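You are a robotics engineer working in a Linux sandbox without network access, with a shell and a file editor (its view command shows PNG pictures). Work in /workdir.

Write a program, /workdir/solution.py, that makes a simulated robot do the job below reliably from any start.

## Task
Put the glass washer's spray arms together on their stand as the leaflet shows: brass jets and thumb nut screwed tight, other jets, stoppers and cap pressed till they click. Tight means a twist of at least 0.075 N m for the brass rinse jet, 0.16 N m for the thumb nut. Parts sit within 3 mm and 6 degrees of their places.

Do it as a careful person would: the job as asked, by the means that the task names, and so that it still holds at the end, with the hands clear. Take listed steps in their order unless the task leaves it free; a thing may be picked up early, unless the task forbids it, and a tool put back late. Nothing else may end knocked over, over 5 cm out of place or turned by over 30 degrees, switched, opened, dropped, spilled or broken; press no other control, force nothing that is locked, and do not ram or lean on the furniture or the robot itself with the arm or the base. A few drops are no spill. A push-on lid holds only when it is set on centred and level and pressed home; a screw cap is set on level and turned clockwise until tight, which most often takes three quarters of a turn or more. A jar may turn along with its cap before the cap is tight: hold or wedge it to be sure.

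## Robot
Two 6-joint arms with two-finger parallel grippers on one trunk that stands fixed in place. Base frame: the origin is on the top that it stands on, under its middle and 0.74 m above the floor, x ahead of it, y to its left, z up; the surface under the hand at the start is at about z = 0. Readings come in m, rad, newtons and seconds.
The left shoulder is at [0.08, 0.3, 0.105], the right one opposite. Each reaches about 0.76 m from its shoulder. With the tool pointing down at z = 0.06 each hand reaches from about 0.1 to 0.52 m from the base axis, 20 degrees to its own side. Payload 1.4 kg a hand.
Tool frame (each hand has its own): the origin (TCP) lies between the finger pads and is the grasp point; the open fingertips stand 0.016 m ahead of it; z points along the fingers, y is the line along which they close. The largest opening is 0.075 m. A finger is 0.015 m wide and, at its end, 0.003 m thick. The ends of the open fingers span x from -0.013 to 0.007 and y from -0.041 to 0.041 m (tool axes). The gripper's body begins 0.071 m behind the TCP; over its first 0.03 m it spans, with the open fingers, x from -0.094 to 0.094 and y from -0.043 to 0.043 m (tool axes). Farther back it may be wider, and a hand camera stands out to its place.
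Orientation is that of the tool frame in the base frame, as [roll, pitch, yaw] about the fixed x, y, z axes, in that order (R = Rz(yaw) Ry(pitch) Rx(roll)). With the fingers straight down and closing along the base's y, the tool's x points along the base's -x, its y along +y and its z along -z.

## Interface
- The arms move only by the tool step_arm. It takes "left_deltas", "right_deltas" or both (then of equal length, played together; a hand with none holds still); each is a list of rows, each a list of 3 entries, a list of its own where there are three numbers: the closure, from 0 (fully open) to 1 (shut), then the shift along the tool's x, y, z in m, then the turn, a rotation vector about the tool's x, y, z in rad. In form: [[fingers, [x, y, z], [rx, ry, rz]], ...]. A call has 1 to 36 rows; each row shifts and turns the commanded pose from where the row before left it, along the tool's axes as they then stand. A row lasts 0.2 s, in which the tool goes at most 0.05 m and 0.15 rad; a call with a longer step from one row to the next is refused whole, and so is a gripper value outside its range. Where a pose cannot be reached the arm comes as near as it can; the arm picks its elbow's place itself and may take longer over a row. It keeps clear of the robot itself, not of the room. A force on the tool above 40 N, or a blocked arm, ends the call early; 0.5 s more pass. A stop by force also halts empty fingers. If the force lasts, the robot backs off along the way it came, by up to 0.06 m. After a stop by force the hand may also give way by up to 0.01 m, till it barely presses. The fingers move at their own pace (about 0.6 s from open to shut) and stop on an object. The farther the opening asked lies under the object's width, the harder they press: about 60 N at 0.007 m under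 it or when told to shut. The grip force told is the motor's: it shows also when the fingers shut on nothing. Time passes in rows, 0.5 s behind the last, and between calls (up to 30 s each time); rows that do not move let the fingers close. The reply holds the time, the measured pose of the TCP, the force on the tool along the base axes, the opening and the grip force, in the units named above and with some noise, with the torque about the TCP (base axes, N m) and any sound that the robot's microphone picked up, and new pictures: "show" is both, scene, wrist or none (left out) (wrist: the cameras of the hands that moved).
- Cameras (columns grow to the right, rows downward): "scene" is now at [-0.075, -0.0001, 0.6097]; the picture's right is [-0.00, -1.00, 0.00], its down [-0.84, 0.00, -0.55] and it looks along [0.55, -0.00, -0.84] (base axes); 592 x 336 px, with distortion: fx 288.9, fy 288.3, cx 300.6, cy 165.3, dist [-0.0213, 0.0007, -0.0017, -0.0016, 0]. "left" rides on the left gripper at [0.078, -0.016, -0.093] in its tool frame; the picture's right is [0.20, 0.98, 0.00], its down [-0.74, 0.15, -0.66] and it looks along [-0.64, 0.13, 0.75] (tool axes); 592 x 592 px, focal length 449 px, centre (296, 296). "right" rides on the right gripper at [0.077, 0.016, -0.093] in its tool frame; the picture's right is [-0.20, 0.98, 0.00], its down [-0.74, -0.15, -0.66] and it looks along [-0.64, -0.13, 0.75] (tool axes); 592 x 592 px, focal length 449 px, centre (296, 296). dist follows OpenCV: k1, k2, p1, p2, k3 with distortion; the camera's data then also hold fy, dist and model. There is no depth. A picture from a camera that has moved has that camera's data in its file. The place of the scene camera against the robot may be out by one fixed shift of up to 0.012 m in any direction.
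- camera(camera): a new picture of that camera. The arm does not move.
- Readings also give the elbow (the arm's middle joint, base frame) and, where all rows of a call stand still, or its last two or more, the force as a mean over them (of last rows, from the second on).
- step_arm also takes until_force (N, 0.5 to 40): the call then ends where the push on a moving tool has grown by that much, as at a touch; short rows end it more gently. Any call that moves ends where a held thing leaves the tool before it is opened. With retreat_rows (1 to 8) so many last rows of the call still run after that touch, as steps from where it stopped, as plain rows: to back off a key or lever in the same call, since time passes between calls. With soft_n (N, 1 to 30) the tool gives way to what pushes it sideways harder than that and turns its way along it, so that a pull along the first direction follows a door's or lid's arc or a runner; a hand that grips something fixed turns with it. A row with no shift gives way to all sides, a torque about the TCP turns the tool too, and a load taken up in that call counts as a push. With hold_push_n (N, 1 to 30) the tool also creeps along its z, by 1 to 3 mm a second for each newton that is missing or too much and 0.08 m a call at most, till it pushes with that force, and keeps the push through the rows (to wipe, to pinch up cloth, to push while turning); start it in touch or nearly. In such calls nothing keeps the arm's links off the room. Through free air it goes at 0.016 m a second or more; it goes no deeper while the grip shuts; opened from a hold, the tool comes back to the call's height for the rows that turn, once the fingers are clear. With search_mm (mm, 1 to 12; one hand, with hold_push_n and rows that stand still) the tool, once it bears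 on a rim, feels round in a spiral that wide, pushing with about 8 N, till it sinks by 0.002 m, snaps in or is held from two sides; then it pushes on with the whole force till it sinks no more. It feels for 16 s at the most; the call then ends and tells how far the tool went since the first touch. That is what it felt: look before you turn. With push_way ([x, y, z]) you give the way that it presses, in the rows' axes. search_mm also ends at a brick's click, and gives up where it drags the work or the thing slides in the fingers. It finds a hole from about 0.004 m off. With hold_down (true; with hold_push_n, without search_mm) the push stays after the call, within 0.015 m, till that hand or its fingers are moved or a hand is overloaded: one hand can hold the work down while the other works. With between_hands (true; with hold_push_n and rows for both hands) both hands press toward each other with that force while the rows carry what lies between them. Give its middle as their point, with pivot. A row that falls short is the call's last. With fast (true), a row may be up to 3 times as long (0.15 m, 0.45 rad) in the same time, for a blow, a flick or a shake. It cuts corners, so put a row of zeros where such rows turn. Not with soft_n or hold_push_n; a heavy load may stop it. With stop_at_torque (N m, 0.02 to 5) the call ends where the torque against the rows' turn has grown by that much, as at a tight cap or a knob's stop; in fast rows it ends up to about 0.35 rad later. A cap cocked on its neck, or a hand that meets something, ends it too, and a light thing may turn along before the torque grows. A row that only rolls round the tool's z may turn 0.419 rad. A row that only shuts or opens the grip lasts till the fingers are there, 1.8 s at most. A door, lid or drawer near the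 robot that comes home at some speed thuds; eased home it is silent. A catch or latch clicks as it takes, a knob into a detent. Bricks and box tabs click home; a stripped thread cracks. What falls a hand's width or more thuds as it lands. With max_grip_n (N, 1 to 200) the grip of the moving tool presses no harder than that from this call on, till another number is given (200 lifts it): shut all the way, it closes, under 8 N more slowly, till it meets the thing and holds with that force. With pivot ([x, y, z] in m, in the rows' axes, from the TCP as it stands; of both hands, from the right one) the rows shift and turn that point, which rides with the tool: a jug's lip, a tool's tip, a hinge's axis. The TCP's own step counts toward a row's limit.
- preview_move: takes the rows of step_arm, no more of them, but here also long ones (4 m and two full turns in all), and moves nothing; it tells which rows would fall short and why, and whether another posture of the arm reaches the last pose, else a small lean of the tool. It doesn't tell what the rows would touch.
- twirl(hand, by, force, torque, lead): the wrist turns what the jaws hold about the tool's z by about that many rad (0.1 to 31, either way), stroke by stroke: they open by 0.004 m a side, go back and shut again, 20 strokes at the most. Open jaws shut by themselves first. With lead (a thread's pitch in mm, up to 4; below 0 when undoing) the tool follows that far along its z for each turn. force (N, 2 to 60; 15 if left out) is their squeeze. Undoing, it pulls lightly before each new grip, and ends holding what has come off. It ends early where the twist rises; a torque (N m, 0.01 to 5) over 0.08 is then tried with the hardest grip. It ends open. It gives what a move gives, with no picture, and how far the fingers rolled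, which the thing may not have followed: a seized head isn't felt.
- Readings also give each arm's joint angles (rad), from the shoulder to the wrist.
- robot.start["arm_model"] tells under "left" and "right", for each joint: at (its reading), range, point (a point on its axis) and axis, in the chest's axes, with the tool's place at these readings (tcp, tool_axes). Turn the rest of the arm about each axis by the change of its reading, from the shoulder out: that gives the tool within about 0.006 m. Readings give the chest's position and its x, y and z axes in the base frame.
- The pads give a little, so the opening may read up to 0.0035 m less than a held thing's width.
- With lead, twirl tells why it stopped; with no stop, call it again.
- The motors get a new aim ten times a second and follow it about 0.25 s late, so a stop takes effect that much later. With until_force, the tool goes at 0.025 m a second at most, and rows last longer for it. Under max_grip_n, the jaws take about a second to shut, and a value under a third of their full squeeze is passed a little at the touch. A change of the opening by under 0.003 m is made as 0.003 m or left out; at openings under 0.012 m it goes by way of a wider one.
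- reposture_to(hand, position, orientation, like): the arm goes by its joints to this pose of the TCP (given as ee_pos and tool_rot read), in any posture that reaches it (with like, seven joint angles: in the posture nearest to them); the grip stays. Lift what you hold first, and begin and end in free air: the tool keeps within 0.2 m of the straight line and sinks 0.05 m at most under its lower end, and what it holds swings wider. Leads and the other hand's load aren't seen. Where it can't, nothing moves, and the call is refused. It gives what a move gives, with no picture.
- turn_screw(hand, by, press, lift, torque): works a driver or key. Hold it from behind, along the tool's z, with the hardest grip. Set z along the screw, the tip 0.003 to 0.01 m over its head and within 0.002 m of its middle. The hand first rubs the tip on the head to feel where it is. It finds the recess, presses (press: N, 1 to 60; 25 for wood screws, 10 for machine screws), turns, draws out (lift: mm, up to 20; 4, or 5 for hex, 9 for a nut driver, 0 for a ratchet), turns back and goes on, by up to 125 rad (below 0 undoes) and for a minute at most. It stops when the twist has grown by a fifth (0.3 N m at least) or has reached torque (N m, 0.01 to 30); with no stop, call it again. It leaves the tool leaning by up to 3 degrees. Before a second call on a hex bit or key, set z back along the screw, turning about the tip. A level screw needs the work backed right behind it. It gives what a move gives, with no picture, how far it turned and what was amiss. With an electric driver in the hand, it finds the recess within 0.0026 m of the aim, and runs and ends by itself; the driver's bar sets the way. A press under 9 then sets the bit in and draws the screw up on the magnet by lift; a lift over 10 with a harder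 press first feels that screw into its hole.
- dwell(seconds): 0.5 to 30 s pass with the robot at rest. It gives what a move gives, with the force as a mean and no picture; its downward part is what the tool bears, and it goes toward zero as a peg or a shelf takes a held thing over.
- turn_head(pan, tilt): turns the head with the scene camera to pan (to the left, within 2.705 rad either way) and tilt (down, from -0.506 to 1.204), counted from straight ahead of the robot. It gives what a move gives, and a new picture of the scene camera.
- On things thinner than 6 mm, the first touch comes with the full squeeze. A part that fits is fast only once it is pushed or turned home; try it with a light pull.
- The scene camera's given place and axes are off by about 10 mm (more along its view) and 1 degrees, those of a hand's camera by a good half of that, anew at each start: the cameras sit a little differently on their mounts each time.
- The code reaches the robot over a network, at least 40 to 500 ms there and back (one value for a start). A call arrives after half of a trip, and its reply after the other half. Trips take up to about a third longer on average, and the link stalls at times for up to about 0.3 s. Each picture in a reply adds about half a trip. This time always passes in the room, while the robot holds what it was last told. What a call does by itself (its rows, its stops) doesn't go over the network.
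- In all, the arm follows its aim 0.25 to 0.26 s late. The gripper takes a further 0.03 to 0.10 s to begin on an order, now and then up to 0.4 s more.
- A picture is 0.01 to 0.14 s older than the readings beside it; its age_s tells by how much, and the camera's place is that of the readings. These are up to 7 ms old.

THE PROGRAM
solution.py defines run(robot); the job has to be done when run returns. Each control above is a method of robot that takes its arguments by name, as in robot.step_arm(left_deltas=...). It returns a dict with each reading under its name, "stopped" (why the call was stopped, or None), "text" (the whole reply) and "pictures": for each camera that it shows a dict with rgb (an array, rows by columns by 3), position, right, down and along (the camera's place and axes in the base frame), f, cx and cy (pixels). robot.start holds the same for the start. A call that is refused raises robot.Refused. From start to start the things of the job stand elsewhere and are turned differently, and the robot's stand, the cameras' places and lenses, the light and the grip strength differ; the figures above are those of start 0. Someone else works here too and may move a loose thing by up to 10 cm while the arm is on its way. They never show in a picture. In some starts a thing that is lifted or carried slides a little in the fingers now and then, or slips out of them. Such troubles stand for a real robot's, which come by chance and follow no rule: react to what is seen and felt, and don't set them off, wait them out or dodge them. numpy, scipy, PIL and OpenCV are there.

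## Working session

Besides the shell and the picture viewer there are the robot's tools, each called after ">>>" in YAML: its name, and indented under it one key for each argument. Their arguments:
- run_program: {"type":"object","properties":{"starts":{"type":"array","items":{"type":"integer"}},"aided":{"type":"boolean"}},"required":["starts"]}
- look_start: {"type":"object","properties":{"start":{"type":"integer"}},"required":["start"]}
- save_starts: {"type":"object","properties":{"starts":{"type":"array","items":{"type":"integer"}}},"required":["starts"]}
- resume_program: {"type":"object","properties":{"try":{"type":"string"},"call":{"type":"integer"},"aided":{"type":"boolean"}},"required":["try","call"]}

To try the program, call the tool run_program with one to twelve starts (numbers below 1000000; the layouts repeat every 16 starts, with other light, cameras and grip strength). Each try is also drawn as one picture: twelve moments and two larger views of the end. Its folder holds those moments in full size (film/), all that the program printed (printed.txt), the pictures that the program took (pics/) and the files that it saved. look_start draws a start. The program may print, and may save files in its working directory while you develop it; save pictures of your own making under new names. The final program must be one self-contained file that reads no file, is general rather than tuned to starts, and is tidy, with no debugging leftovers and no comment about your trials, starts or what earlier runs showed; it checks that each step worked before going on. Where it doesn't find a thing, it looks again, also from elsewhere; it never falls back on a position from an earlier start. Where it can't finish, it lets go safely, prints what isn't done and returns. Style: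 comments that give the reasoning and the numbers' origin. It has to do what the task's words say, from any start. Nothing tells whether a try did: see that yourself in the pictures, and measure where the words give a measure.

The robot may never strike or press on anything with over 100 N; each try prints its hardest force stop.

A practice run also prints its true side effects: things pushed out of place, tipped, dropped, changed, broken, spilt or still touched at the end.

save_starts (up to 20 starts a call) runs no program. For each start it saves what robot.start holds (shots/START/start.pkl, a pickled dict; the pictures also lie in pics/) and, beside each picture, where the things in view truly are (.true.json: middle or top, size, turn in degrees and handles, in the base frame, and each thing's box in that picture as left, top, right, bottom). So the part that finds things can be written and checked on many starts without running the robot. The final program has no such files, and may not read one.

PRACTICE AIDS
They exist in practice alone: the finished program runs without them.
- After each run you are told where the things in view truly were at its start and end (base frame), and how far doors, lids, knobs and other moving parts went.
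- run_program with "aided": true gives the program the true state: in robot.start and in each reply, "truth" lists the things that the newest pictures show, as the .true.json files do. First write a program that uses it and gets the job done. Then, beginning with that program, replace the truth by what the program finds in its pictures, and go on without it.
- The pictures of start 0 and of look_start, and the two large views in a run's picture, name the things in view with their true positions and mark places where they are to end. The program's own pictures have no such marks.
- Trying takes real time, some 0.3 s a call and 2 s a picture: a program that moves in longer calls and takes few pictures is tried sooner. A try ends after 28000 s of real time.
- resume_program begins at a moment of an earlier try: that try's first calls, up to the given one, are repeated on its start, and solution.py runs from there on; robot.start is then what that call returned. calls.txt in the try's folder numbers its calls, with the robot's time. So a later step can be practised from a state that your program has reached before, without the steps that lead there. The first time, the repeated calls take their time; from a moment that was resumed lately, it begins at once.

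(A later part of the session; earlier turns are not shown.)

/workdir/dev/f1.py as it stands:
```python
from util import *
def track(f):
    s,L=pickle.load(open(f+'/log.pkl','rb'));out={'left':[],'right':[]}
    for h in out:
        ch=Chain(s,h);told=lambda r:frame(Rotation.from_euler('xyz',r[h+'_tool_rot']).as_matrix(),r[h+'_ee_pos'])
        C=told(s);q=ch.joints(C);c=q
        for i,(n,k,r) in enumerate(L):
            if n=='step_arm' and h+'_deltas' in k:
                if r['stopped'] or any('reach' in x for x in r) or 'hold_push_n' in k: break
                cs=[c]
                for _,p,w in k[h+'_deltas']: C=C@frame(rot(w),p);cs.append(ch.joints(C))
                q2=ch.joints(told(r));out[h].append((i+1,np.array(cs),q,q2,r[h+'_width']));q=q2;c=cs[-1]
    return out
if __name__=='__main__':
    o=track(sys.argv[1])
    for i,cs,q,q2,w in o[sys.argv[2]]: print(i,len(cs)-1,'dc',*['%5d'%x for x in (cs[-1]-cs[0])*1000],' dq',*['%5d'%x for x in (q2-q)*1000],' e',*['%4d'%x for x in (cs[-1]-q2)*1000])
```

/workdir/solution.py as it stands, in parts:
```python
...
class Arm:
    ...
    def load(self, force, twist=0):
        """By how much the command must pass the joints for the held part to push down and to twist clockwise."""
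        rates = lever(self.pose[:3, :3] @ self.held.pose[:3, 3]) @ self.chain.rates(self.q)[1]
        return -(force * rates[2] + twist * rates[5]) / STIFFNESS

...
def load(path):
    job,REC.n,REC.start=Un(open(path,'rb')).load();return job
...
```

```bash
cd /workdir && cat src/70_hands.py src/75_plan.py dev/tail.py dev/exp.py
```

```text
# ---------------------------------------------------------------- looking, reaching and grasping

DOWN = np.diag([-1., 1, -1])
PAD = np.array([1.5, 0, 11]) * MM  # the middle of the pads, 5 mm short of their tips
LEANS = np.arange(-170, 181, 10) * DEG
SPINS = np.arange(24) * 15 * DEG
ROOM = 12 * MM  # by which the fingers open wider than a part
HOVER = 12 * MM  # from this far above its host a held part doesn't hide it from the camera


def attitude(yaw, lean):
    """The tool's axes: straight down, leant so that the camera sinks, and turned about the upright."""
    return rot(np.multiply.outer(yaw, UP)) @ rot(np.multiply.outer(lean, -EY)) @ DOWN


@functools.cache
def holds(kind):
    """Each lean and grip height for this kind of part, and the tool's poses on the part for them at each spin."""
    leans, grips = np.array(list(itertools.product(LEANS, kind.grips))).T
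    R = attitude(SPINS, leans[:, None])
    return leans, grips, frame(R, grips[:, None, None] * UP - R @ PAD)


class Hands:
    """Both arms at work in the world: safe travel, search, and picking and putting parts."""

    def __init__(self, robot):
        self.robot, self.arms = robot, [Arm(robot, hand) for hand in ('right', 'left')]
        self.world, self.busy = World(self.arms), None

    def look(self, arm, near=None, within=.06):
        """Takes in a picture of this hand's camera, and searches it for parts about a place."""
        view = self.world.take_in(arm, arm.picture())
        if near is not None:
            self.world.search(view, near, within)
        return view

    @staticmethod
    def parked(arm):
        """High, and turned out to its own side, where it is in the way of neither hand nor scene camera."""
        return np.array([-1.05, .05, 1.3, 1.25, np.pi / 2, 0])

    def begin(self):
        """Finds the furniture, and calibrates each arm on the stand, which has the clearest edges."""
        for arm in self.arms:
            high = arm.angles - [0, .3, 0, 0, 0, 0]
            arm.follow(np.vstack([np.linspace(arm.angles, high, 8), np.linspace(high, self.parked(arm), 30)]), .04)
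        picture = self.robot.turn_head(pan=0, tilt=.88)['pictures']['scene']
        self.world.locate_furniture(picture)
        for arm in self.arms[::-1]:
            away = self.world.stand.pose[:3, 3] - arm.chain.points[0]
            for short, swing, roll in (.05, 0, 0), (.09, -.2 * arm.side, -.7 * arm.side), (.02, .15 * arm.side, 0):
                azimuth = np.arctan2(away[1], away[0]) + swing
                place = arm.chain.points[0] * [1, 1, 0] + (norm(away[:2]) - short) * heading(azimuth) + .19 * UP
                poses = frame(rot(np.outer(np.arange(10, 50, 5) * DEG, np.cross(heading(azimuth), UP)))
                              @ attitude(azimuth + roll, 0), place)
                self.travel(arm, poses[np.argmax(arm.chain.slack(arm.angles_for(poses)) > .1)])
                self.look(arm)
        self.world.glance(picture)

    def travel(self, arm, goal, opening=None, lift=0):
        """Goes to a pose, or to joint angles, by the shortest of some ever higher ways that is clear."""
        if self.busy not in (None, arm):
            other, self.busy = self.busy, None
            self.travel(other, self.parked(other) + [.6 + .45 * other.side, 0, 0, 0, 0, 0])
        self.busy = arm
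        end = arm.angles_for(goal) if goal.ndim > 1 else goal
        if arm.chain.slack(end) < .012:
            raise Setback('a pose is out of reach')
        points = self.world.obstacles(arm.pose_at(np.linspace(arm.angles, end, 9))[:, :3, 3], detail=0)

        def upwards(q, height):
            path = arm.angles_for(raised(arm.pose_at(q), np.arange(0, height + 1e-6, .01)))
            return np.vstack([q, path[np.cumprod(arm.chain.slack(path) > .03) > 0][1:]])

        ways = []
        for rise, fall, swing in itertools.product((0, .04, .1), (0, .04, .1), (0, .12, .25, .4, .6)):
            out, back = upwards(arm.angles, rise + lift), upwards(end, fall)[::-1]
            share = np.linspace(0, 1, 26)[1:-1, None]
            middle = out[-1] + (back[0] - out[-1]) * (3 - 2 * share) * share ** 2
            middle[:, 1] -= swing * np.sin(np.pi * share[:, 0]) ** .7  # the shoulder lifts the whole arm
            ways.append((rise + fall + .6 * swing, np.vstack([out, middle, back])[1:]))
        best = None
        for length, path in sorted(ways, key=lambda way: way[0]):
            poses = arm.pose_at(np.vstack([arm.angles, path]))
            gap = np.minimum(*arm.gaps(poses, max(arm.width, opening or 0), points, self.world.floor, arm.held)[:2])
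            gone = np.r_[0, np.cumsum(norm(np.diff(poses[:, :3, 3], axis=0), axis=1))]
            wanted = np.minimum(20 * MM, np.minimum(gap[0] + .1 * gone, gap[-1] + .1 * (gone[-1] - gone)) - 2 * MM)
            lack = max(0, (wanted - gap).max())
            if best is None or lack < best[0]:
                best = lack, path, gap
            if not lack:
                break
        lack, path, gap = best
        if lack and gap[1:-1].min() < min(0, gap[0], gap[-1]) - 2 * MM:
            raise Setback('no way is clear')
        arm.opening = arm.opening if opening is None else opening
        arm.go(path, np.clip(1.6 * np.minimum(gap[1:], gap[:-1]), .014, .04))

    def explore(self, found, near=None, looks=24):
        """Looks over the table until found() holds, each time from where most is to be seen that wasn't yet."""
        world = self.world
        cells = np.mgrid[-.05:.66:.02, -.8:.5:.02, .01:.02].reshape(3, -1).T
        if near is None:
            apart = np.min([norm(np.maximum(np.abs(cells - board.pose[:3, 3])[:, :2] - BOARD_HALF, 0), axis=1)
                            for board in world.boards], 0)
        else:
            apart = norm(cells - near, axis=1)
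        worth = 1 / (1 + (apart / .06) ** 4)
        worth[cKDTree(world.obstacles(cells, world.loose() + [world.stand], 0)).query(cells)[0] < .02] *= .05
        options = []
        for arm in self.arms:
            grid = np.array([(azimuth * DEG, *reach, roll) for azimuth in range(-90, 91, 15) for roll in (0, -1.7, 1.7)
                             for reach in ((.2, 0), (.26, 0), (.32, .1), (.39, .25), (.46, .45))])
            azimuth, radius, lean, roll = grid.T
            poses = frame(rot(lean[:, None] * np.cross(heading(azimuth), UP)) @ attitude(azimuth + roll, 0),
                          arm.chain.points[0] * [1, 1, 0] + radius[:, None] * heading(azimuth) + .14 * UP)
            q = arm.angles_for(poses)
            gap = arm.gaps(poses, .075, world.obstacles(poses[:, :3, 3], detail=0), world.floor)[0]
            view = View(self.robot.start['pictures'][arm.hand])
            view.pose = arm.camera
            view.free[view.silhouette([Thing(body, arm.pose @ frame(p=side * .0375 * EY))
                                       for body, side in zip(FINGERS, (1, -1))] + [Thing(RAIL, arm.pose)], 22)] = 0
            view.free[:22] = view.free[-22:] = view.free[:, :22] = view.free[:, -22:] = 0
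            for k in np.flatnonzero((arm.chain.slack(q) > .06) & (gap > .02)):
                view.pose = poses[k] @ arm.mount
                options.append((arm, q[k], view.shows(cells) & (view.scale(cells) > 1350)))
        for _ in range(looks):
            if found():
                return True
            k = np.argmax([worth @ seen / (2 + norm((q - arm.angles) * [1.5, 1, 1, 0, 1, 1]) + 3 * (arm is not self.busy))
                           for arm, q, seen in options])
            arm, q, seen = options.pop(k)
            try:
                self.travel(arm, q, .075)
            except Setback:
                continue
            self.look(arm, arm.pose[:3, 3], 1)
            worth[seen] *= .06
        return found()




# ---------------------------------------------------------------- choosing how to hold a part

REGRASP = 3  # what setting a part down and taking it anew costs, in the units of strain()


class Seat:
    """A place for a kind of part, in the axes of the thing that takes it, and how it is put there.

    The part must find its way in `depth` above the seat, and is clear of its host from `clear` on. All in mm.
    """

    def __init__(self, kind, how, host, at, depth, clear, R=np.eye(3)):
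        self.kind, self.how, self.host, self.depth, self.clear = kind, how, host, depth * MM, clear * MM
        self.place = frame(R, np.array(at) * MM)

    @property
    def pose(self):
        return self.host.pose @ self.place


class Planner:
    """Weighs all holds on a part by how well they suit both where it lies and where it is to go."""

    def __init__(self, world):
        self.world = world

    def strain(self, arm, poses, opening, rises, points, own=None):
        """What it costs to have the tool at each of these heights above each pose; infinite where it can't be.

        Joints near their stops, a leaning tool, little room round the hand and a blocked view all add to it.
        """
        shape, poses = poses.shape[:-2], poses.reshape(-1, 4, 4)
        cost = np.full((len(rises), len(poses)), np.inf)
        alive = np.flatnonzero((poses[:, 2, 2] < -.45) & (np.abs(poses[:, 2, 1]) < .6))
        for row, rise in zip(cost, rises):
            if len(alive):
                slack = arm.chain.slack(arm.angles_for(raised(poses[alive], rise)))
                alive, slack = alive[slack > .04], slack[slack > .04]
            if len(alive):
                gap, height, sight = arm.gaps(raised(poses[alive], rise), opening, points, self.world.floor)
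                if own is not None:  # the part itself is meant to be no farther than ROOM / 2 from the pads
                    gap = np.minimum(gap, 1.5 * arm.gaps(raised(poses[alive], rise), opening, own, self.world.floor)[0])
                row[alive] = (np.maximum(0, 1 - slack / .25) ** 2 * 2 + (1 + poses[alive, 2, 2]) * 2
                              + np.maximum(0, 1 - gap / (7 * MM)) ** 2 * 4 + np.maximum(0, 1 - height / (4 * MM)) ** 2 * 2
                              + (rise >= rises[1]) * np.clip(1 - sight / (4 * MM), 0, 1))
                row[alive[(gap < -2 * MM) | (height < .3 * MM)]] = np.inf
                alive = alive[np.isfinite(row[alive])]
        return np.maximum.accumulate(cost).reshape((len(rises),) + shape)

    def taking(self, arm, thing):
        """The cost of each hold on a part where it lies."""
        kind = thing.kind
        points = self.world.obstacles(thing.middle, [thing])
        own = apply(thing.pose, kind.few_dots)
        cost = self.strain(arm, thing.pose @ holds(kind)[2], kind.width + ROOM, (.035, .012, 0), points, own)[-1]
        return cost + (kind is BRASS_JET) * np.abs(np.sin(3 * SPINS))

    def putting(self, arm, seat, poses):
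        """The cost of each of these tool poses for a part on its seat, and how far above it the hand must let go."""
        rises = np.r_[seat.clear + HOVER, np.linspace(max(0, seat.depth - 9 * MM), 0, int(seat.depth / .012) + 1)]
        points = self.world.obstacles(seat.pose[:3, 3])
        cost = self.strain(arm, poses, seat.kind.width + .7 * ROOM, rises, points)[1:]
        cost = cost + ((rises[1:] / (30 * MM)) ** 2).reshape((-1,) + (1,) * (cost.ndim - 1))
        return cost.min(0), rises[1:][cost.argmin(0)]

    def finishing(self, arm, seat):
        """The cost of putting a part on its seat from each hold. A round part may be turned on the way."""
        leans, _, poses = holds(seat.kind)
        cost = self.putting(arm, seat, seat.pose @ poses)[0]
        cost = cost + (leans[:, None] / DEG / {'slip': 60, 'rest': 90, 'press': 22, 'screw': 6}[seat.how]) ** 2
        if seat.kind.long:
            return np.minimum(cost, np.roll(cost, len(SPINS) // 2, 1))
        return np.broadcast_to(cost.min(1, keepdims=True), cost.shape)

    def free_spot(self, kind):
        """A bare place on the table that both arms reach well."""
        spots = np.mgrid[.16:.3:.01, -.26:.12:.01, :1].reshape(3, -1).T
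        room = cKDTree(self.world.obstacles(spots, detail=0)[:, :2]).query(spots[:, :2])[0]
        room[self.world.floor(spots, .03) > 0] = 0
        return spots[np.argmax(np.minimum(room, .09) - .1 * norm(spots - [.22, 0, 0], axis=1))]

    def rests(self, kind):
        """The seats on a free spot: upright, then lying in several directions."""
        table, spot = Thing(None, np.eye(4)), self.free_spot(kind) / MM
        lying = [rot(yaw * UP) @ rot(np.pi / 2 * EY) for yaw in SPINS[::3]] * (not kind.long)
        return [Seat(kind, 'rest', table, spot - R @ kind.middle * [1, 1, 0] / MM - (kind.corners @ R[2]).min() / MM * UP, 0, 0, R)
                for R in [np.eye(3)] + lying]

    def choose(self, things, seat):
        """The best part, arm and hold, and where to put the part next: its seat, or a rest on the way there."""
        arms = self.world.arms
        take = np.array([[self.taking(arm, thing) + 2 * (thing.score < .45) for arm in arms] for thing in things])
        goals, after = [seat], [np.array([self.finishing(arm, seat) for arm in arms])]
        for rest in self.rests(seat.kind):
            least = (take[:, None] + np.array(after)).min()
            if least < take.min() + after[0].min() + REGRASP * min(len(goals), 2):
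                break
            there = np.array([self.finishing(arm, rest) for arm in arms])
            goals.append(rest)
            after.append(there + REGRASP + (there + np.min(after[:2], 0)).min())
        total = take[:, None] + np.array(after)
        if not np.isfinite(total.min()):
            raise Setback(f'no hold on a {seat.kind.name} will do')
        which, goal, arm, _, _ = np.unravel_index(total.argmin(), total.shape)
        return things[which], arms[arm], after[goal][arm], goals[goal]
# ---- development only
import pickle,io,time,os,sys,traceback
np.set_printoptions(suppress=True,linewidth=200,precision=2)
G=globals()
class Pk(pickle.Pickler):
    def persistent_id(s,o):
        if isinstance(o,Rec): return 'robot'
        if isinstance(o,(type,Body)):
            for n,x in G.items():
                if x is o and (isinstance(o,Body) or o.__module__==Body.__module__): return n
class Un(pickle.Unpickler):
    def persistent_load(s,n): return REC if n=='robot' else G[n]
class Rec:
    def __init__(s,robot): s.robot,s.start,s.Refused,s.n,s.log,s.t=robot,robot.start,robot.Refused,0,[],0
    def __getattr__(s,n):
        def f(**k):
            r=getattr(s.robot,n)(**k);s.n+=1;s.t=r.get('time',s.t);s.log.append((n,k,r))
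            if r.get('stopped'): say('STOPPED',n,r['stopped'])
            for key in r:
                if 'heard' in key or 'out of reach' in key: say('  >>',key,r[key])
            return r
        return f
def say(*a): print('[%d %.0fs c%.0f]'%(REC.n,REC.t,time.process_time()),*a,file=LOG,flush=True)
def save(job,name):
    with open('ck_%d_%s.pkl'%(REC.n,name.replace(' ','_')),'wb') as f: Pk(f).dump((job,REC.n,REC.start))
def load(path):
    job,REC.n,REC.start=Un(open(path,'rb')).load();return job
def overlay(v,things,k=1,gap=5):
    im=cv2.resize((255*(v.rgb[:,:,::-1]/255.)**.75).astype(np.uint8),None,fx=k,fy=k,interpolation=cv2.INTER_CUBIC)
    for t,col,oth in things:
        for p in v.draw(*v.edges(t.kind,t.pose,gap,oth),t.pose)[1]: cv2.circle(im,tuple((((p+.5)*k-.5)*8).astype(int)),7,col,-1,cv2.LINE_AA,3)
    return np.ascontiguousarray(im[::-1,::-1])
def nm(t): return getattr(t.kind,'name',None) or [n for n,x in G.items() if x is t.kind][0]
def desc(t): return '%s(%d,%d,%d t%d s%.2f)'%(nm(t),*t.middle*1000,np.degrees(np.arccos(np.clip(t.pose[2,2],-1,1))),t.score)
SC=np.array([1000]*3+[57.3]*3)
_look=Hands.look
def look(self,arm,*a,**k):
    p0=arm.pose_at(arm.angles);a0=arm.angles;before=set(self.world.things);v=_look(self,arm,*a,**k);w=self.world
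    o='look %s d=%s'%(arm.hand[0],(offset(arm.pose_at(a0),p0)*SC).round(1))+' '+' '.join('%s:%.2f'%(nm(t)[:5],f.score) for t,f in v.fits.items() if f.score and t.kind.radius>.05)
    if arm.held: h=arm.held;o+=' HELD %.2f p%s ax%s'%(h.score,(h.pose[:3,3]*1000).round(1),(h.pose[:3,2]).round(3))
    o+=''.join(' +'+desc(t) for t in w.things if t not in before)+''.join(' -'+desc(t) for t in before if t not in w.slots)
    say(o);free=v.free;v.free=np.ones_like(free)
    L=[(t,(0,255,0) if isinstance(t.kind,Part) else (0,0,255),w.in_front(v,t.middle,t.kind.radius,t)+arm.fingers()) for t in v.fits if t in w.slots]
    if arm.held: L.append((Thing(arm.held.kind,arm.pose@arm.held.pose),(0,255,255),arm.fingers()))
    im=overlay(v,L,1.5);v.free=free;cv2.putText(im,str(REC.n),(5,25),0,.9,(0,255,255),2);cv2.imwrite('v%03d.jpg'%REC.n,im);return v
Hands.look=look
_follow=Arm.follow;MOVES=[]
def follow(self,path,pace=.015,free=True,**k):
    q=self.timed(path,pace);b=self.bias;r=_follow(self,path,pace,free,**k)
    if free and not r: MOVES.append((REC.n,self.hand,q,self.angles,b))
    return r
Arm.follow=follow
def run(robot):
    global REC,LOG
    REC=Rec(robot);LOG=open('log.txt','w')
    try: experiment(REC)
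    except Exception: traceback.print_exc(file=LOG);traceback.print_exc(limit=-2)
    finally:
        say('end');pickle.dump(MOVES,open('moves.pkl','wb'));pickle.dump((REC.start,REC.log),open('log.pkl','wb'))
def experiment(robot):
    job=load('/workdir/runs/021_start0/ck_178_in.pkl');w=job.world;S=w.stand;arm=job.arms[0];seat,turn,_=job.dbg
    def rep(n): say(n,(offset(arm.pose@held.pose,seat.pose)*SC).round(1),'F',arm.force,arm.reply['right_torque'],arm.width,arm.reply['right_grip_force'],'e',((arm.command-arm.q)*1000).round(0))
    held=arm.held;h=job.short_of(arm,seat)-1*MM
    def arc(a,b,h): 
        t=np.linspace(a,b,int(abs(a-b)/.1)+2)[1:];return arm.angles_for(seat.pose@frame(rot(np.outer(t,UP)),h*UP)@inv(held.pose))
    arm.set_opening(0,max_grip_n=10);rep('soft')
    for k in range(8):
        for part in range(2):
            r=arm.follow(arc(turn-part*np.pi/2,turn-(part+1)*np.pi/2,h),.04,free=False,push=3,stop_at_torque=.15);rep('turned')
            if r: break
        h=job.short_of(arm,seat)
        if r: break
        arm.lead([arm.q+arm.bias]*2);arm.held=None;arm.set_opening(.035)
        arm.follow(np.vstack([arc(turn-np.pi,turn-.2,h+3*MM),arc(turn-.2,turn,h+.5*MM)]),.04);rep('back')
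        arm.settle(apply(seat.pose,h*UP),held.pose[:3,3],1.2*MM,1*MM)
        arm.set_opening(0,max_grip_n=10);arm.held=held;job.look(arm);rep('grip');h=job.short_of(arm,seat)
    job.look(arm);save(job,'tight')
```

```bash
cd /workdir && ls runs/022_start0 | head -40; cut -c1-220 runs/022_start0/log.txt | grep -v look | head -60; cat runs/022_start0/printed.txt | tail -5
```

```text
calls.txt
ck_238_tight.pkl
film
film.png
log.pkl
log.txt
moves.pkl
pics
printed.txt
solution.py
v187.jpg
v195.jpg
v203.jpg
v211.jpg
v219.jpg
v228.jpg
v236.jpg
v238.jpg
[179 433s c1] soft [  0.9  -1.    5.   -0.5  -1.4 142. ] F [-1.7 -0.5 -0.4] [-0.03, -0.04, 0.04] 0.0163 12.7 e [-2. -8.  8. -7. -0.  5.]
[180 438s c1] turned [-0.6 -1.6  3.8 -0.5  0.4 51.7] F [-4.8 -1.6  0.3] [-0.01, -0.02, 0.03] 0.0163 12.7 e [-8. 27.  3. 13. -7. 12.]
[181 444s c1] turned [  0.3  -0.6   3.9  -0.2  -0.1 -38.5] F [1.6 2.1 3.6] [-0.07, 0.05, 0.04] 0.0163 12.5 e [ -8. -10.  21. -19.   4.   8.]
[184 454s c1] back [  1.6  -1.7   3.6  -0.1   0.  143.3] F [-1.6 -1.6 -1.7] [0.04, -0.02, 0.0] 0.0346 0.0 e [ 0. -3. -3.  4. -1.  6.]
[187 458s c2] grip [  0.1  -0.4   3.5  -0.   -0.  143. ] F [-0.2 -0.7  0.2] [-0.02, -0.06, 0.0] 0.0163 12.2 e [ 3. -7. -2.  0. -1.  8.]
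[188 464s c2] turned [-0.3 -1.1  2.3 -0.7  0.4 51.8] F [-4.3 -3.   0.5] [0.03, -0.06, 0.01] 0.0167 12.7 e [-10.  25.   1.  15. -10.  13.]
[189 469s c2] turned [  0.6  -0.4   2.9  -0.3  -0.1 -38.4] F [2.9 1.8 3.7] [-0.05, 0.02, 0.04] 0.0167 12.0 e [ -7. -13.  22. -17.   4.  11.]
[192 479s c2] back [  2.2  -1.4   2.7  -0.1   0.1 143.3] F [ 0.6  0.4 -0.2] [-0.03, -0.01, -0.01] 0.0346 0.0 e [ 2. -8.  2.  1. -1.  7.]
[195 483s c3] grip [  0.1  -0.2   3.   -0.8   0.2 143.1] F [0.7 0.2 0.6] [-0.04, 0.02, 0.0] 0.0167 14.3 e [ 2. -5.  2.  2. -3.  8.]
[196 489s c3] turned [-0.4 -0.9  1.6 -0.3  0.3 51.6] F [-3.5 -2.3  0. ] [0.03, -0.04, 0.04] 0.0167 14.2 e [-6. 27. -4. 19. -2. 14.]
[197 494s c3] turned [  0.   -0.7   2.2  -0.3  -0.1 -38.5] F [2.7 1.8 4.3] [-0.07, 0.04, 0.04] 0.0167 14.0 e [ -6. -12.  19. -15.   5.  12.]
[200 504s c3] back [ -0.8  -2.1   2.4   0.3   0.7 143.1] F [ 0.  -0.6 -0.4] [0.0, -0.01, 0.0] 0.0346 0.1 e [-1. -7.  3. -9. -1.  3.]
[203 508s c4] grip [  0.2  -0.3   2.5   0.2  -0.1 142.9] F [1.2 1.6 2.4] [0.01, 0.03, -0.02] 0.0167 6.8 e [ 1. -6.  2. -3.  1.  4.]
[204 514s c4] turned [ 0.2 -0.4  0.9 -0.4  0.2 51.5] F [-2.7 -1.3  0.5] [0.05, -0.03, 0.03] 0.0167 6.6 e [-6. 24.  0. 17. -2. 13.]
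[205 518s c4] turned [  0.5  -0.5   1.1  -0.4  -0.  -38.6] F [4.2 2.9 4. ] [-0.03, 0.02, 0.1] 0.0167 6.2 e [ -5. -15.  21.   4.   5.  12.]
[208 527s c4] back [ -0.1  -1.7   1.    0.2   0.6 143. ] F [1.  0.5 0.8] [-0.04, 0.03, 0.0] 0.0346 0.1 e [ -0. -10.   5.  -9.  -1.   2.]
[211 531s c5] grip [  0.3  -0.1   1.5  -2.    0.7 142.7] F [2.1 1.  0.6] [-0.02, 0.01, 0.0] 0.0167 6.7 e [ 1. -9.  3. -1. -1.  3.]
[212 537s c5] turned [ 0.3  0.  -0.5 -0.3  0.1 51.3] F [-4.8 -2.2 -0.3] [0.02, -0.01, 0.04] 0.0167 7.0 e [-6. 25. -4.  0. -2. 12.]
[213 541s c5] turned [  0.1  -0.1   0.3  -0.3   0.  -38.9] F [5.  2.7 3.5] [0.03, 0.09, 0.05] 0.0167 6.9 e [ -5. -14.  21.   7.   7.   8.]
[216 551s c5] back [  1.7  -1.    0.7  -0.2  -0.1 142.8] F [-0.5  0.8 -0.4] [0.01, 0.0, -0.01] 0.035 0.2 e [ 2. -8.  3.  0. -0.  4.]
[219 555s c7] grip [  0.9  -1.4   1.8  -1.5   0.4 142.2] F [-0.2  0.2  0.9] [-0.02, -0.04, 0.02] 0.0167 11.6 e [ 2. -7.  2. -1. -3.  4.]
[220 561s c7] turned [ 0.1 -0.5 -0.  -0.3  0.1 51.2] F [-3.7 -2.  -0.3] [-0.01, -0.02, 0.01] 0.0167 11.7 e [-4. 25. -3. -2. -2. 14.]
[221 566s c7] turned [ -0.2  -0.4   0.9  -0.4  -0.1 -38.2] F [3.2 1.7 2.3] [0.0, -0.05, 0.15] 0.0167 11.2 e [ -6. -16.  24.   6.   4.  22.]
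[224 576s c7] back [  1.7  -0.7   1.9  -0.1   0.1 142.9] F [2.6 0.8 1.7] [-0.01, -0.01, 0.02] 0.0346 0.1 e [  2. -12.  11.  -6.  -1.   5.]
[228 582s c8] grip [  0.6  -0.7   1.2  -1.2   0.3 143. ] F [ 0.3 -0.1  1.3] [0.03, 0.03, 0.0] 0.0167 12.2 e [ 2. -4. 10. -7. -4.  5.]
[229 589s c8] turned [-1.1 -2.  -0.5 -0.3  0.5 51.7] F [-3.1 -1.6  0.4] [0.0, -0.01, 0.06] 0.019 12.5 e [ -2.  25.  -3. -11.   1.  25.]
[230 595s c8] turned [  0.3  -0.7   0.3  -0.1  -0.2 -39. ] F [4.5 3.5 3.5] [-0.01, 0.04, 0.07] 0.0167 7.3 e [ -3. -11.  19.  12.   5.  12.]
[233 604s c8] back [  0.5  -1.2   1.6  -0.2  -0.1 143. ] F [-1.2 -0.5 -1.2] [0.04, -0.02, 0.01] 0.0346 0.1 e [ 2. -4.  3. -3. -2.  8.]
[236 608s c9] grip [  1.   -1.2   0.9  -1.   -0.  142.3] F [-0.3 -0.7 -0.5] [0.01, 0.02, 0.0] 0.0167 6.2 e [ 3. -1.  3. -4.  1.  9.]
[237 612s c9] STOPPED step_arm stopped in row 11 (right hand): the held thing left the tool; the commanded pose is now the measured one
[237 612s c9] turned [ 2.3  9.8 -2.2  1.1 -1.7 86.3] F [-2.8  0.4 -0.4] [0.01, 0.03, 0.02] 0.0 0.9 e [0. 0. 0. 0. 0. 0.]
[238 612s c10] end
```

```bash
cd /workdir && cat dev/util.py dev/f9.py dev/fake.py dev/e4.py; cat runs/020_start0/solution.py | tail -25; python3 - <<'E'
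import json,glob
for f in sorted(glob.glob('shots/0/pics/*scene*.true.json')):
    d=json.load(open(f)); print(str(d)[:1800])
E
```

```text
import sys,pickle,time,glob;sys.path.insert(0,'/workdir/dev')
from lib import *
from crop import mont,crop
np.set_printoptions(suppress=True,linewidth=200,precision=2)
TR=pickle.load(open('/workdir/tmp/truth.pkl','rb'))
class Fake:
    def __init__(s,start): s.start=start
def overlay(v,things,k=1,gain=.7,flip=False,gap=5,box=None):
    im=cv2.resize((255*(v.rgb[:,:,::-1]/255.)**gain).astype(np.uint8),None,fx=k,fy=k,interpolation=cv2.INTER_CUBIC)
    for t in things:
        for p in v.draw(*v.edges(t.kind,t.pose,gap,()),t.pose)[1]: cv2.circle(im,tuple((((p+.5)*k-.5)*8).astype(int)),7,(0,255,0) if isinstance(t.kind,Part) else (0,0,255),-1,cv2.LINE_AA,3)
    if box is not None: im=im[int(box[1]*k):int(box[3]*k),int(box[0]*k):int(box[2]*k)]
    return np.ascontiguousarray(im[::-1,::-1] if flip else im)
def xyyaw(M): return '(%d,%d,%d)'%(M[0,3]*1000,M[1,3]*1000,np.degrees(np.arctan2(M[1,0],M[0,0])))
from f1 import *
o=track(sys.argv[1])[sys.argv[2]]
for i,cs,q,q2,w in o:
    last=[np.sign(d[abs(d)>1e-4][-1]) if (abs(d)>1e-4).any() else 0 for d in np.diff(cs,axis=0).T]
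    print('%3d %2d'%(i,len(cs)-1),*['| %5d %s e%4d'%((q2-q)[j]*1000,' +-'[int(last[j])],(cs[-1]-q2)[j]*1000) for j in range(6)])
# kinematic stand-in for the robot, to catch plain errors before a real run
import sys,os,pickle;os.makedirs('/workdir/tmp/fk',exist_ok=True);os.chdir('/workdir/tmp/fk');src=open('/workdir/solution.py').read();exec(compile(src,'solution.py','exec'))
class R:
    class Refused(Exception): pass
    def __init__(s,st):
        s.start=pickle.load(open(f'/workdir/shots/{st}/start.pkl','rb'));s.r=dict(s.start);s.r.pop('pictures')
    def step_arm(s,**k):
        for h in('left','right'):
            for c,p,w in k.get(h+'_deltas',[]):
                assert norm(p)<=.05 and norm(w)<=.15,(p,w)
                M=frame(Rotation.from_euler('xyz',s.r[h+'_tool_rot']).as_matrix(),s.r[h+'_ee_pos'])@frame(rot(w),p)
                s.r[h+'_ee_pos']=M[:3,3];s.r[h+'_tool_rot']=Rotation.from_matrix(M[:3,:3]).as_euler('xyz');s.r[h+'_width']=.075*(1-c);s.r['time']+=.2
        s.r['time']+=.5;return dict(s.r)
    def camera(s,camera): return {'pictures':s.start['pictures']}
    def turn_head(s,**k): return {'pictures':s.start['pictures']}
run(R(int(sys.argv[1])));print(open('log.txt').read()[-2500:])
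from e2 import *
def world_of(f,n_cal=6):
    s,L=pickle.load(open(f+'/log.pkl','rb'))
    arms={h:Arm(Fake(s),h) for h in('right','left')};w=World(list(arms.values()));k=0
    for i,(n,kw,r) in enumerate(L):
        if n=='turn_head': pic=r['pictures']['scene'];w.locate_furniture(pic)
        elif n=='step_arm':
            for h in arms:
                if h+'_deltas' in kw: arms[h].read(r)
        elif n=='camera':
            h=kw['camera'];a=arms[h];p=r['pictures'][h];a.q=a.chain.joints(camera_pose(p)@inv(a.told_mount));w.take_in(a,p);k+=1
            if k==n_cal: w.glance(pic);return w
def show(P,seat,things=None):
    t0=time.time();things=things or P.world.loose(seat.kind)
    try: thing,arm,after,goal=P.choose(things,seat)
    except Exception as e: print(seat.kind.name,'FAIL',e);return
    c=P.taking(arm,thing)+after;g,s=np.unravel_index(c.argmin(),c.shape);le,gr,G=holds(seat.kind)
    pc,ri=P.putting(arm,goal,goal.pose@G[g])
    print(desc(thing),arm.hand,goal.how,'lean %d grip %.1f spin %d cost %.2f after %.2f rise %d'%(le[g]/DEG,gr[g]/MM,s*15,c.min(),after[g,s],ri[pc.argmin()]*1000),'%.1fs'%(time.time()-t0))
if __name__=='__main__':
    w=world_of(sys.argv[1]);P=Planner(w);S=w.stand
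    def do(seat):
        show(P,seat);return w.attach(Thing(seat.kind,seat.pose),seat.host,spread(.3,.3))
    sp=lambda k,z,how='slip',R=np.eye(3): do(Seat(k,how,S,(0,0,z),148-z,R))
    sp(RING,26.4);wa=sp(WASH_ARM,35.3)
    for x,k in zip(WASH_NIPPLES,(BLUE_JET,BLUE_JET,ORANGE_JET)):
        for e in 1,-1: do(Seat(k,'press',wa,(e*x,0,17.9),9))
    for e in 1,-1: do(Seat(STOPPER,'press',wa,(e*END_HOLE,0,8.6),9))
    sp(SLEEVE,61);sp(RING,84);ra=sp(RINSE_ARM,93.5,R=rot(np.pi/2*UP))
    for x in RINSE_NIPPLES:
        for e in 1,-1: do(Seat(BRASS_JET,'screw',ra,(e*x,0,16.8),8))
    sp(RING,113);sp(NUT,122.5,'screw');sp(CAP,139,'press')
    o+=''.join(' +'+desc(t) for t in w.things if t not in before)+''.join(' -'+desc(t) for t in before if t not in w.slots)
    say(o);free=v.free;v.free=np.ones_like(free)
    L=[(t,(0,255,0) if isinstance(t.kind,Part) else (0,0,255),w.in_front(v,t.middle,t.kind.radius,t)+arm.fingers()) for t in v.fits if t in w.slots]
    if arm.held: L.append((Thing(arm.held.kind,arm.pose@arm.held.pose),(0,255,255),arm.fingers()))
    im=overlay(v,L,1.5);v.free=free;cv2.putText(im,str(REC.n),(5,25),0,.9,(0,255,255),2);cv2.imwrite('v%03d.jpg'%REC.n,im);return v
Hands.look=look
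_follow=Arm.follow;MOVES=[]
def follow(self,path,pace=.015,free=True,**k):
    q=self.timed(path,pace);b=self.bias;r=_follow(self,path,pace,free,**k)
    if free and not r: MOVES.append((REC.n,self.hand,q,self.angles,b))
    return r
Arm.follow=follow
def run(robot):
    global REC,LOG
    REC=Rec(robot);LOG=open('log.txt','w')
    try: experiment(REC)
    except Exception: traceback.print_exc(file=LOG);traceback.print_exc(limit=-2)
    finally:
        say('end');pickle.dump(MOVES,open('moves.pkl','wb'));pickle.dump((REC.start,REC.log),open('log.pkl','wb'))
def experiment(robot):
    job=load('/workdir/runs/019_start0/ck_115_stopper.pkl');w=job.world;S=w.stand
    def slip(kind,z,R=np.eye(3)):
        seat=Seat(kind,'slip',S,(0,0,z),123.7-z,148-z,R);t=job.slip_on(job.fetch(seat),seat);save(job,kind.name);return t
    slip(SLEEVE,62.4);slip(RING,85);rinse=slip(RINSE_ARM,94,rot(np.pi/2*UP))
    seat=Seat(BRASS_JET,'screw',rinse,(58.5,0,16.8),8,8);arm=job.fetch(seat);job.dbg=seat,*job.bring(arm,seat);save(job,'brass')
{'time_s': 0.0, 'things': [{'name': 'spray arm stand', 'centre': [0.325, -0.105, 0.074], 'size': [0.29, 0.27, 0.148], 'yaw': -90.0, 'tilt': 0, 'foot_top_z': [0.0, 0.148], 'box': [282, 106, 399, 212]}, {'name': 'bearing ring', 'centre': [0.277, 0.379, 0.013], 'size': [0.032, 0.032, 0.009], 'yaw': -76.0, 'tilt': 0, 'foot_top_z': [0.008, 0.017], 'box': [132, 171, 147, 184]}, {'name': 'bearing ring', 'centre': [0.333, 0.191, 0.013], 'size': [0.032, 0.032, 0.009], 'yaw': 28.0, 'tilt': 0, 'foot_top_z': [0.008, 0.017], 'box': [214, 151, 228, 164]}, {'name': 'bearing ring', 'centre': [0.369, 0.134, 0.013], 'size': [0.032, 0.032, 0.009], 'yaw': 164.0, 'tilt': 0, 'foot_top_z': [0.008, 0.017], 'box': [239, 140, 252, 152]}, {'name': 'spacer sleeve', 'centre': [0.447, 0.262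, 0.019], 'size': [0.027, 0.027, 0.022], 'yaw': -85.0, 'tilt': 0, 'foot_top_z': [0.008, 0.03], 'box': [194, 115, 207, 128]}, {'name': 'wash arm', 'centre': [0.325, 0.335, 0.032], 'size': [0.29, 0.042, 0.027], 'yaw': 0.0, 'tilt': 0, 'foot_top_z': [0.018, 0.045], 'box': [135, 112, 180, 213]}, {'name': 'rinse arm', 'centre': [0.268, 0.22, 0.021], 'size': [0.034, 0.256, 0.025], 'yaw': 103.0, 'tilt': 0, 'foot_top_z': [0.008, 0.033], 'box': [196, 137, 213, 231]}, {'name': 'drive jet', 'centre': [0.314, -0.539, 0.009], 'size': [0.018, 0.018, 0.017], 'yaw': 84.0, 'tilt': 0, 'foot_top_z': [0.0, 0.017], 'box': [507, 159, 517, 168]}, {'name': 'wash jet', 'centre': [0.423, -0.502, 0.017], 'size': [0.018, 0.018, 0.017], 'yaw': 110.0, 'tilt': 0, 'foot_top_z': [0.008, 0.025], 'box': [479, 125, 488, 133]}, {'name': 'wash jet', 'centre': [0.459, -0.37, 0.017], 'size': [0.018, 0.018, 0.017], 'yaw': -27.0, 'tilt': 0, 'foot_top_z': [0.008, 0.025], 'box': [428, 115, 436, 123]}, {'name': 'wash jet', 'centre': [0.253, -0.375, 0.017], 's
```

```bash
cd /workdir && cut -c1-200 runs/020_start0/log.txt | tail -75
```

```text
[115 0s c3] plan sleeve(444,262,18 t0 s0.00) left slip
[117 289s c4] arrived [ 3.9 -0.3  2.2 -0.3 -0.9 -0.2]
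[118 289s c5] look l d=[-0.4  0.9  0.2 -0.2 -0.   0. ] ARM_B:0.75
[119 294s c5] at grasp [ 1.4  0.2  1.5 -0.2 -0.4  0.1] [ 0.4  0.5 -0.4]
[120 295s c5] at grasp [ 1.2  0.3  1.4 -0.2 -0.4  0.2] [ 0.2 -0.3  1.1]
[121 296s c5] width 0.0258 60.0
[121 296s c5] put cost 0.3980815572603152 0.010460000000000004
[122 301s c6] arrived [-0.4 -5.2 -2.2 -0.7 -0.1 -0.2]
[123 301s c6] look l d=[-3.1 -0.3 -0.9 -0.1  0.2 -0.2] wash :0.53 STAND:0.55 JET_B:0.48 HELD 0.70 p[10.2  0.1 23.3] ax[-0.52  0.01 -0.85]
[124 305s c6] moved [-2.1 -0.5 -1.6  0.1  0.1 -0.4]
[126 307s c7] look l d=[-0.3 -0.3 -0.3  0.  -0.  -0.1] wash :0.49 STAND:0.51 JET_B:0.56 HELD 0.65 p[10.2  0.1 23.4] ax[-0.52  0.01 -0.85]
[126 307s c7] miss [-0.5   0.15  0.  ] 1.3489470344515697
[127 310s c7] down [ 0.4 -0.7 -0.3 -0.2  0.1  0.2] [ 2.9 -5.6  2. ]
[128 313s c7] down [-1.4 -1.3  0.3 -0.2 -0.  -0.3] [ 1.1 -2.9 -1. ]
[131 317s c8] look l d=[ 1.6  1.1  0.3  0.  -0.2  0.3] wash :0.54 STAND:0.55 JET_B:0.48
[131 317s c8] placed [  -0.    -0.1    0.5    0.    -0.  -120. ] z 62.9 0.6389759841867702
[131 317s c10] plan ring(327,192,12 t1 s0.00) left slip
[132 325s c11] arrived [ 0.2  0.2  1.4 -0.2 -0.4 -0.5]
[133 325s c13] look l d=[-0.   0.6 -0.  -0.  -0.  -0.1] rinse:0.59 ARM_B:0.71
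[134 330s c13] at grasp [ 1.7 -0.4  2.7 -0.3 -0.3  0.4] [ 0.5 -0.7 -0.6]
[135 332s c13] at grasp [-0.2  0.8  0.1  0.   0.4  0.4] [-0.6 -0.5  0.9]
[136 333s c13] width 0.0308 60.2
[136 333s c14] put cost 0.2620536206400198 0.0
[137 338s c14] arrived [ 2.1 -1.7 -0.3 -0.8 -0.6 -0.1]
[138 338s c15] look l d=[ 0.   0.1  0.2  0.1 -0.1  0.1] wash :0.69 STAND:0.66 JET_B:0.55 HELD 0.73 p[ 5.5  0.  20. ] ax[-0.49  0.01 -0.87]
[139 342s c15] moved [ 0.1 -0.2 -1.6  0.1  0.2  0.3]
[141 344s c16] look l d=[ 0.2 -0.  -0.1  0.   0.1  0. ] STAND:0.65 wash :0.69 JET_B:0.53 HELD 0.64 p[ 5.5  0.1 20.1] ax[-0.5   0.01 -0.87]
[141 344s c16] miss [-0.47 -0.97  0.  ] 4.0167568833821
[142 347s c16] down [ 1.3  0.3 -0.2  0.1 -0.   0.1] [ 3.6 -4.   2.1]
[143 350s c16] down [-0.2 -1.   1.9 -0.3 -0.2  0.1] [ 2.6 -2.7  0.5]
[146 354s c16] look l d=[-0.3 -0.  -0.  -0.   0.  -0.1] JET_B:0.54 wash :0.67 STAND:0.66
[146 354s c17] placed [  -0.3   -0.1    0.9    0.1   -0.1 -142.5] z 85.9 0.6183645417427146
[146 354s c18] plan rinse arm(262,222,20 t3 s0.36) right slip
[148 369s c19] arrived [ 1.9  1.8  0.2  0.2  0.  -0.4]
[149 369s c21] look r d=[-2.3  0.8 -1.7 -0.3  0.3 -0.1] rinse:0.56 ARM_B:0.63
[150 374s c21] at grasp [-0.2 -0.2 -1.7  0.1  0.1 -0.3] [-0.1  0.5 -0.7]
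[151 376s c21] at grasp [-0.2 -0.3 -0.6  0.  -0.  -0.2] [-0.5 -3.3 -2.4]
[152 377s c21] width 0.0327 60.3
[152 377s c21] put cost 0.26070301831325793 0.0
[153 382s c22] arrived [-1.6  1.9  2.5  0.4 -0.5  0.3]
[154 382s c22] look r d=[ 0.3  0.1 -0.2  0.1 -0.   0. ] STAND:0.61 HELD 0.37 p[ 7.6 -0.  26.3] ax[-0.49 -0.01 -0.87]
[155 386s c23] moved [-1.4  0.2 -0.9 -0.1  0.4  0.1]
[160 393s c23] look r d=[ 0.1 -0.1  0.  -0.   0.1  0. ] wash :0.52 STAND:0.61 HELD 0.36 p[ 7.7  0.  26.3] ax[-0.51 -0.   -0.86]
[160 393s c23] miss [-0.3  -0.39  0.  ] 2.24961515700714
[161 396s c23] down [ 1.   0.3 -0.1  0.3 -0.1 -0.1] [3.1 1.3 1. ]
[162 398s c23] down [ 1.3  0.4 -0.7  0.4 -0.1 -0.4] [0.1 0.2 0. ]
[165 402s c24] look r d=[ 0.1 -0.1  0.2 -0.   0.  -0. ] rinse:0.50 STAND:0.53 wash :0.63
[165 402s c24] placed [  -0.    -0.1   -0.     0.3    0.1 -179.6] z 94.0 0.5034116873480865
[165 402s c26] plan brass jet(254,-409,17 t0 s0.51) right screw
[166 410s c26] arrived [ 1.6 -1.9 -0.7  0.  -0.1  0.9]
[167 410s c27] look r d=[ 0.7  0.3 -0.2  0.1 -0.1 -0. ] JET_B:0.49
[168 414s c27] at grasp [ 1.4 -1.7  0.9 -0.5 -0.5 -0.3] [0.3 0.5 0.3]
[169 416s c27] at grasp [-0.4  0.1  0.9  0.  -0.2 -0.3] [ 0.6 -0.2 -0.6]
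[170 417s c27] width 0.016 59.7
[170 417s c27] put cost 0.5208631368993949 0.0
[171 423s c28] arrived [ 1.8  0.9  2.5  0.8 -0.8 -0.6]
[172 423s c29] look r d=[ 0.5 -0.3  0.3  0.2 -0.1 -0. ] rinse:0.43 STAND:0.46 wash :0.37 ARM_B:0.62 HELD 0.67 p[ 2.  -0.  20.9] ax[-0.01 -0.01 -1.  ]
[172 423s c29] end
```

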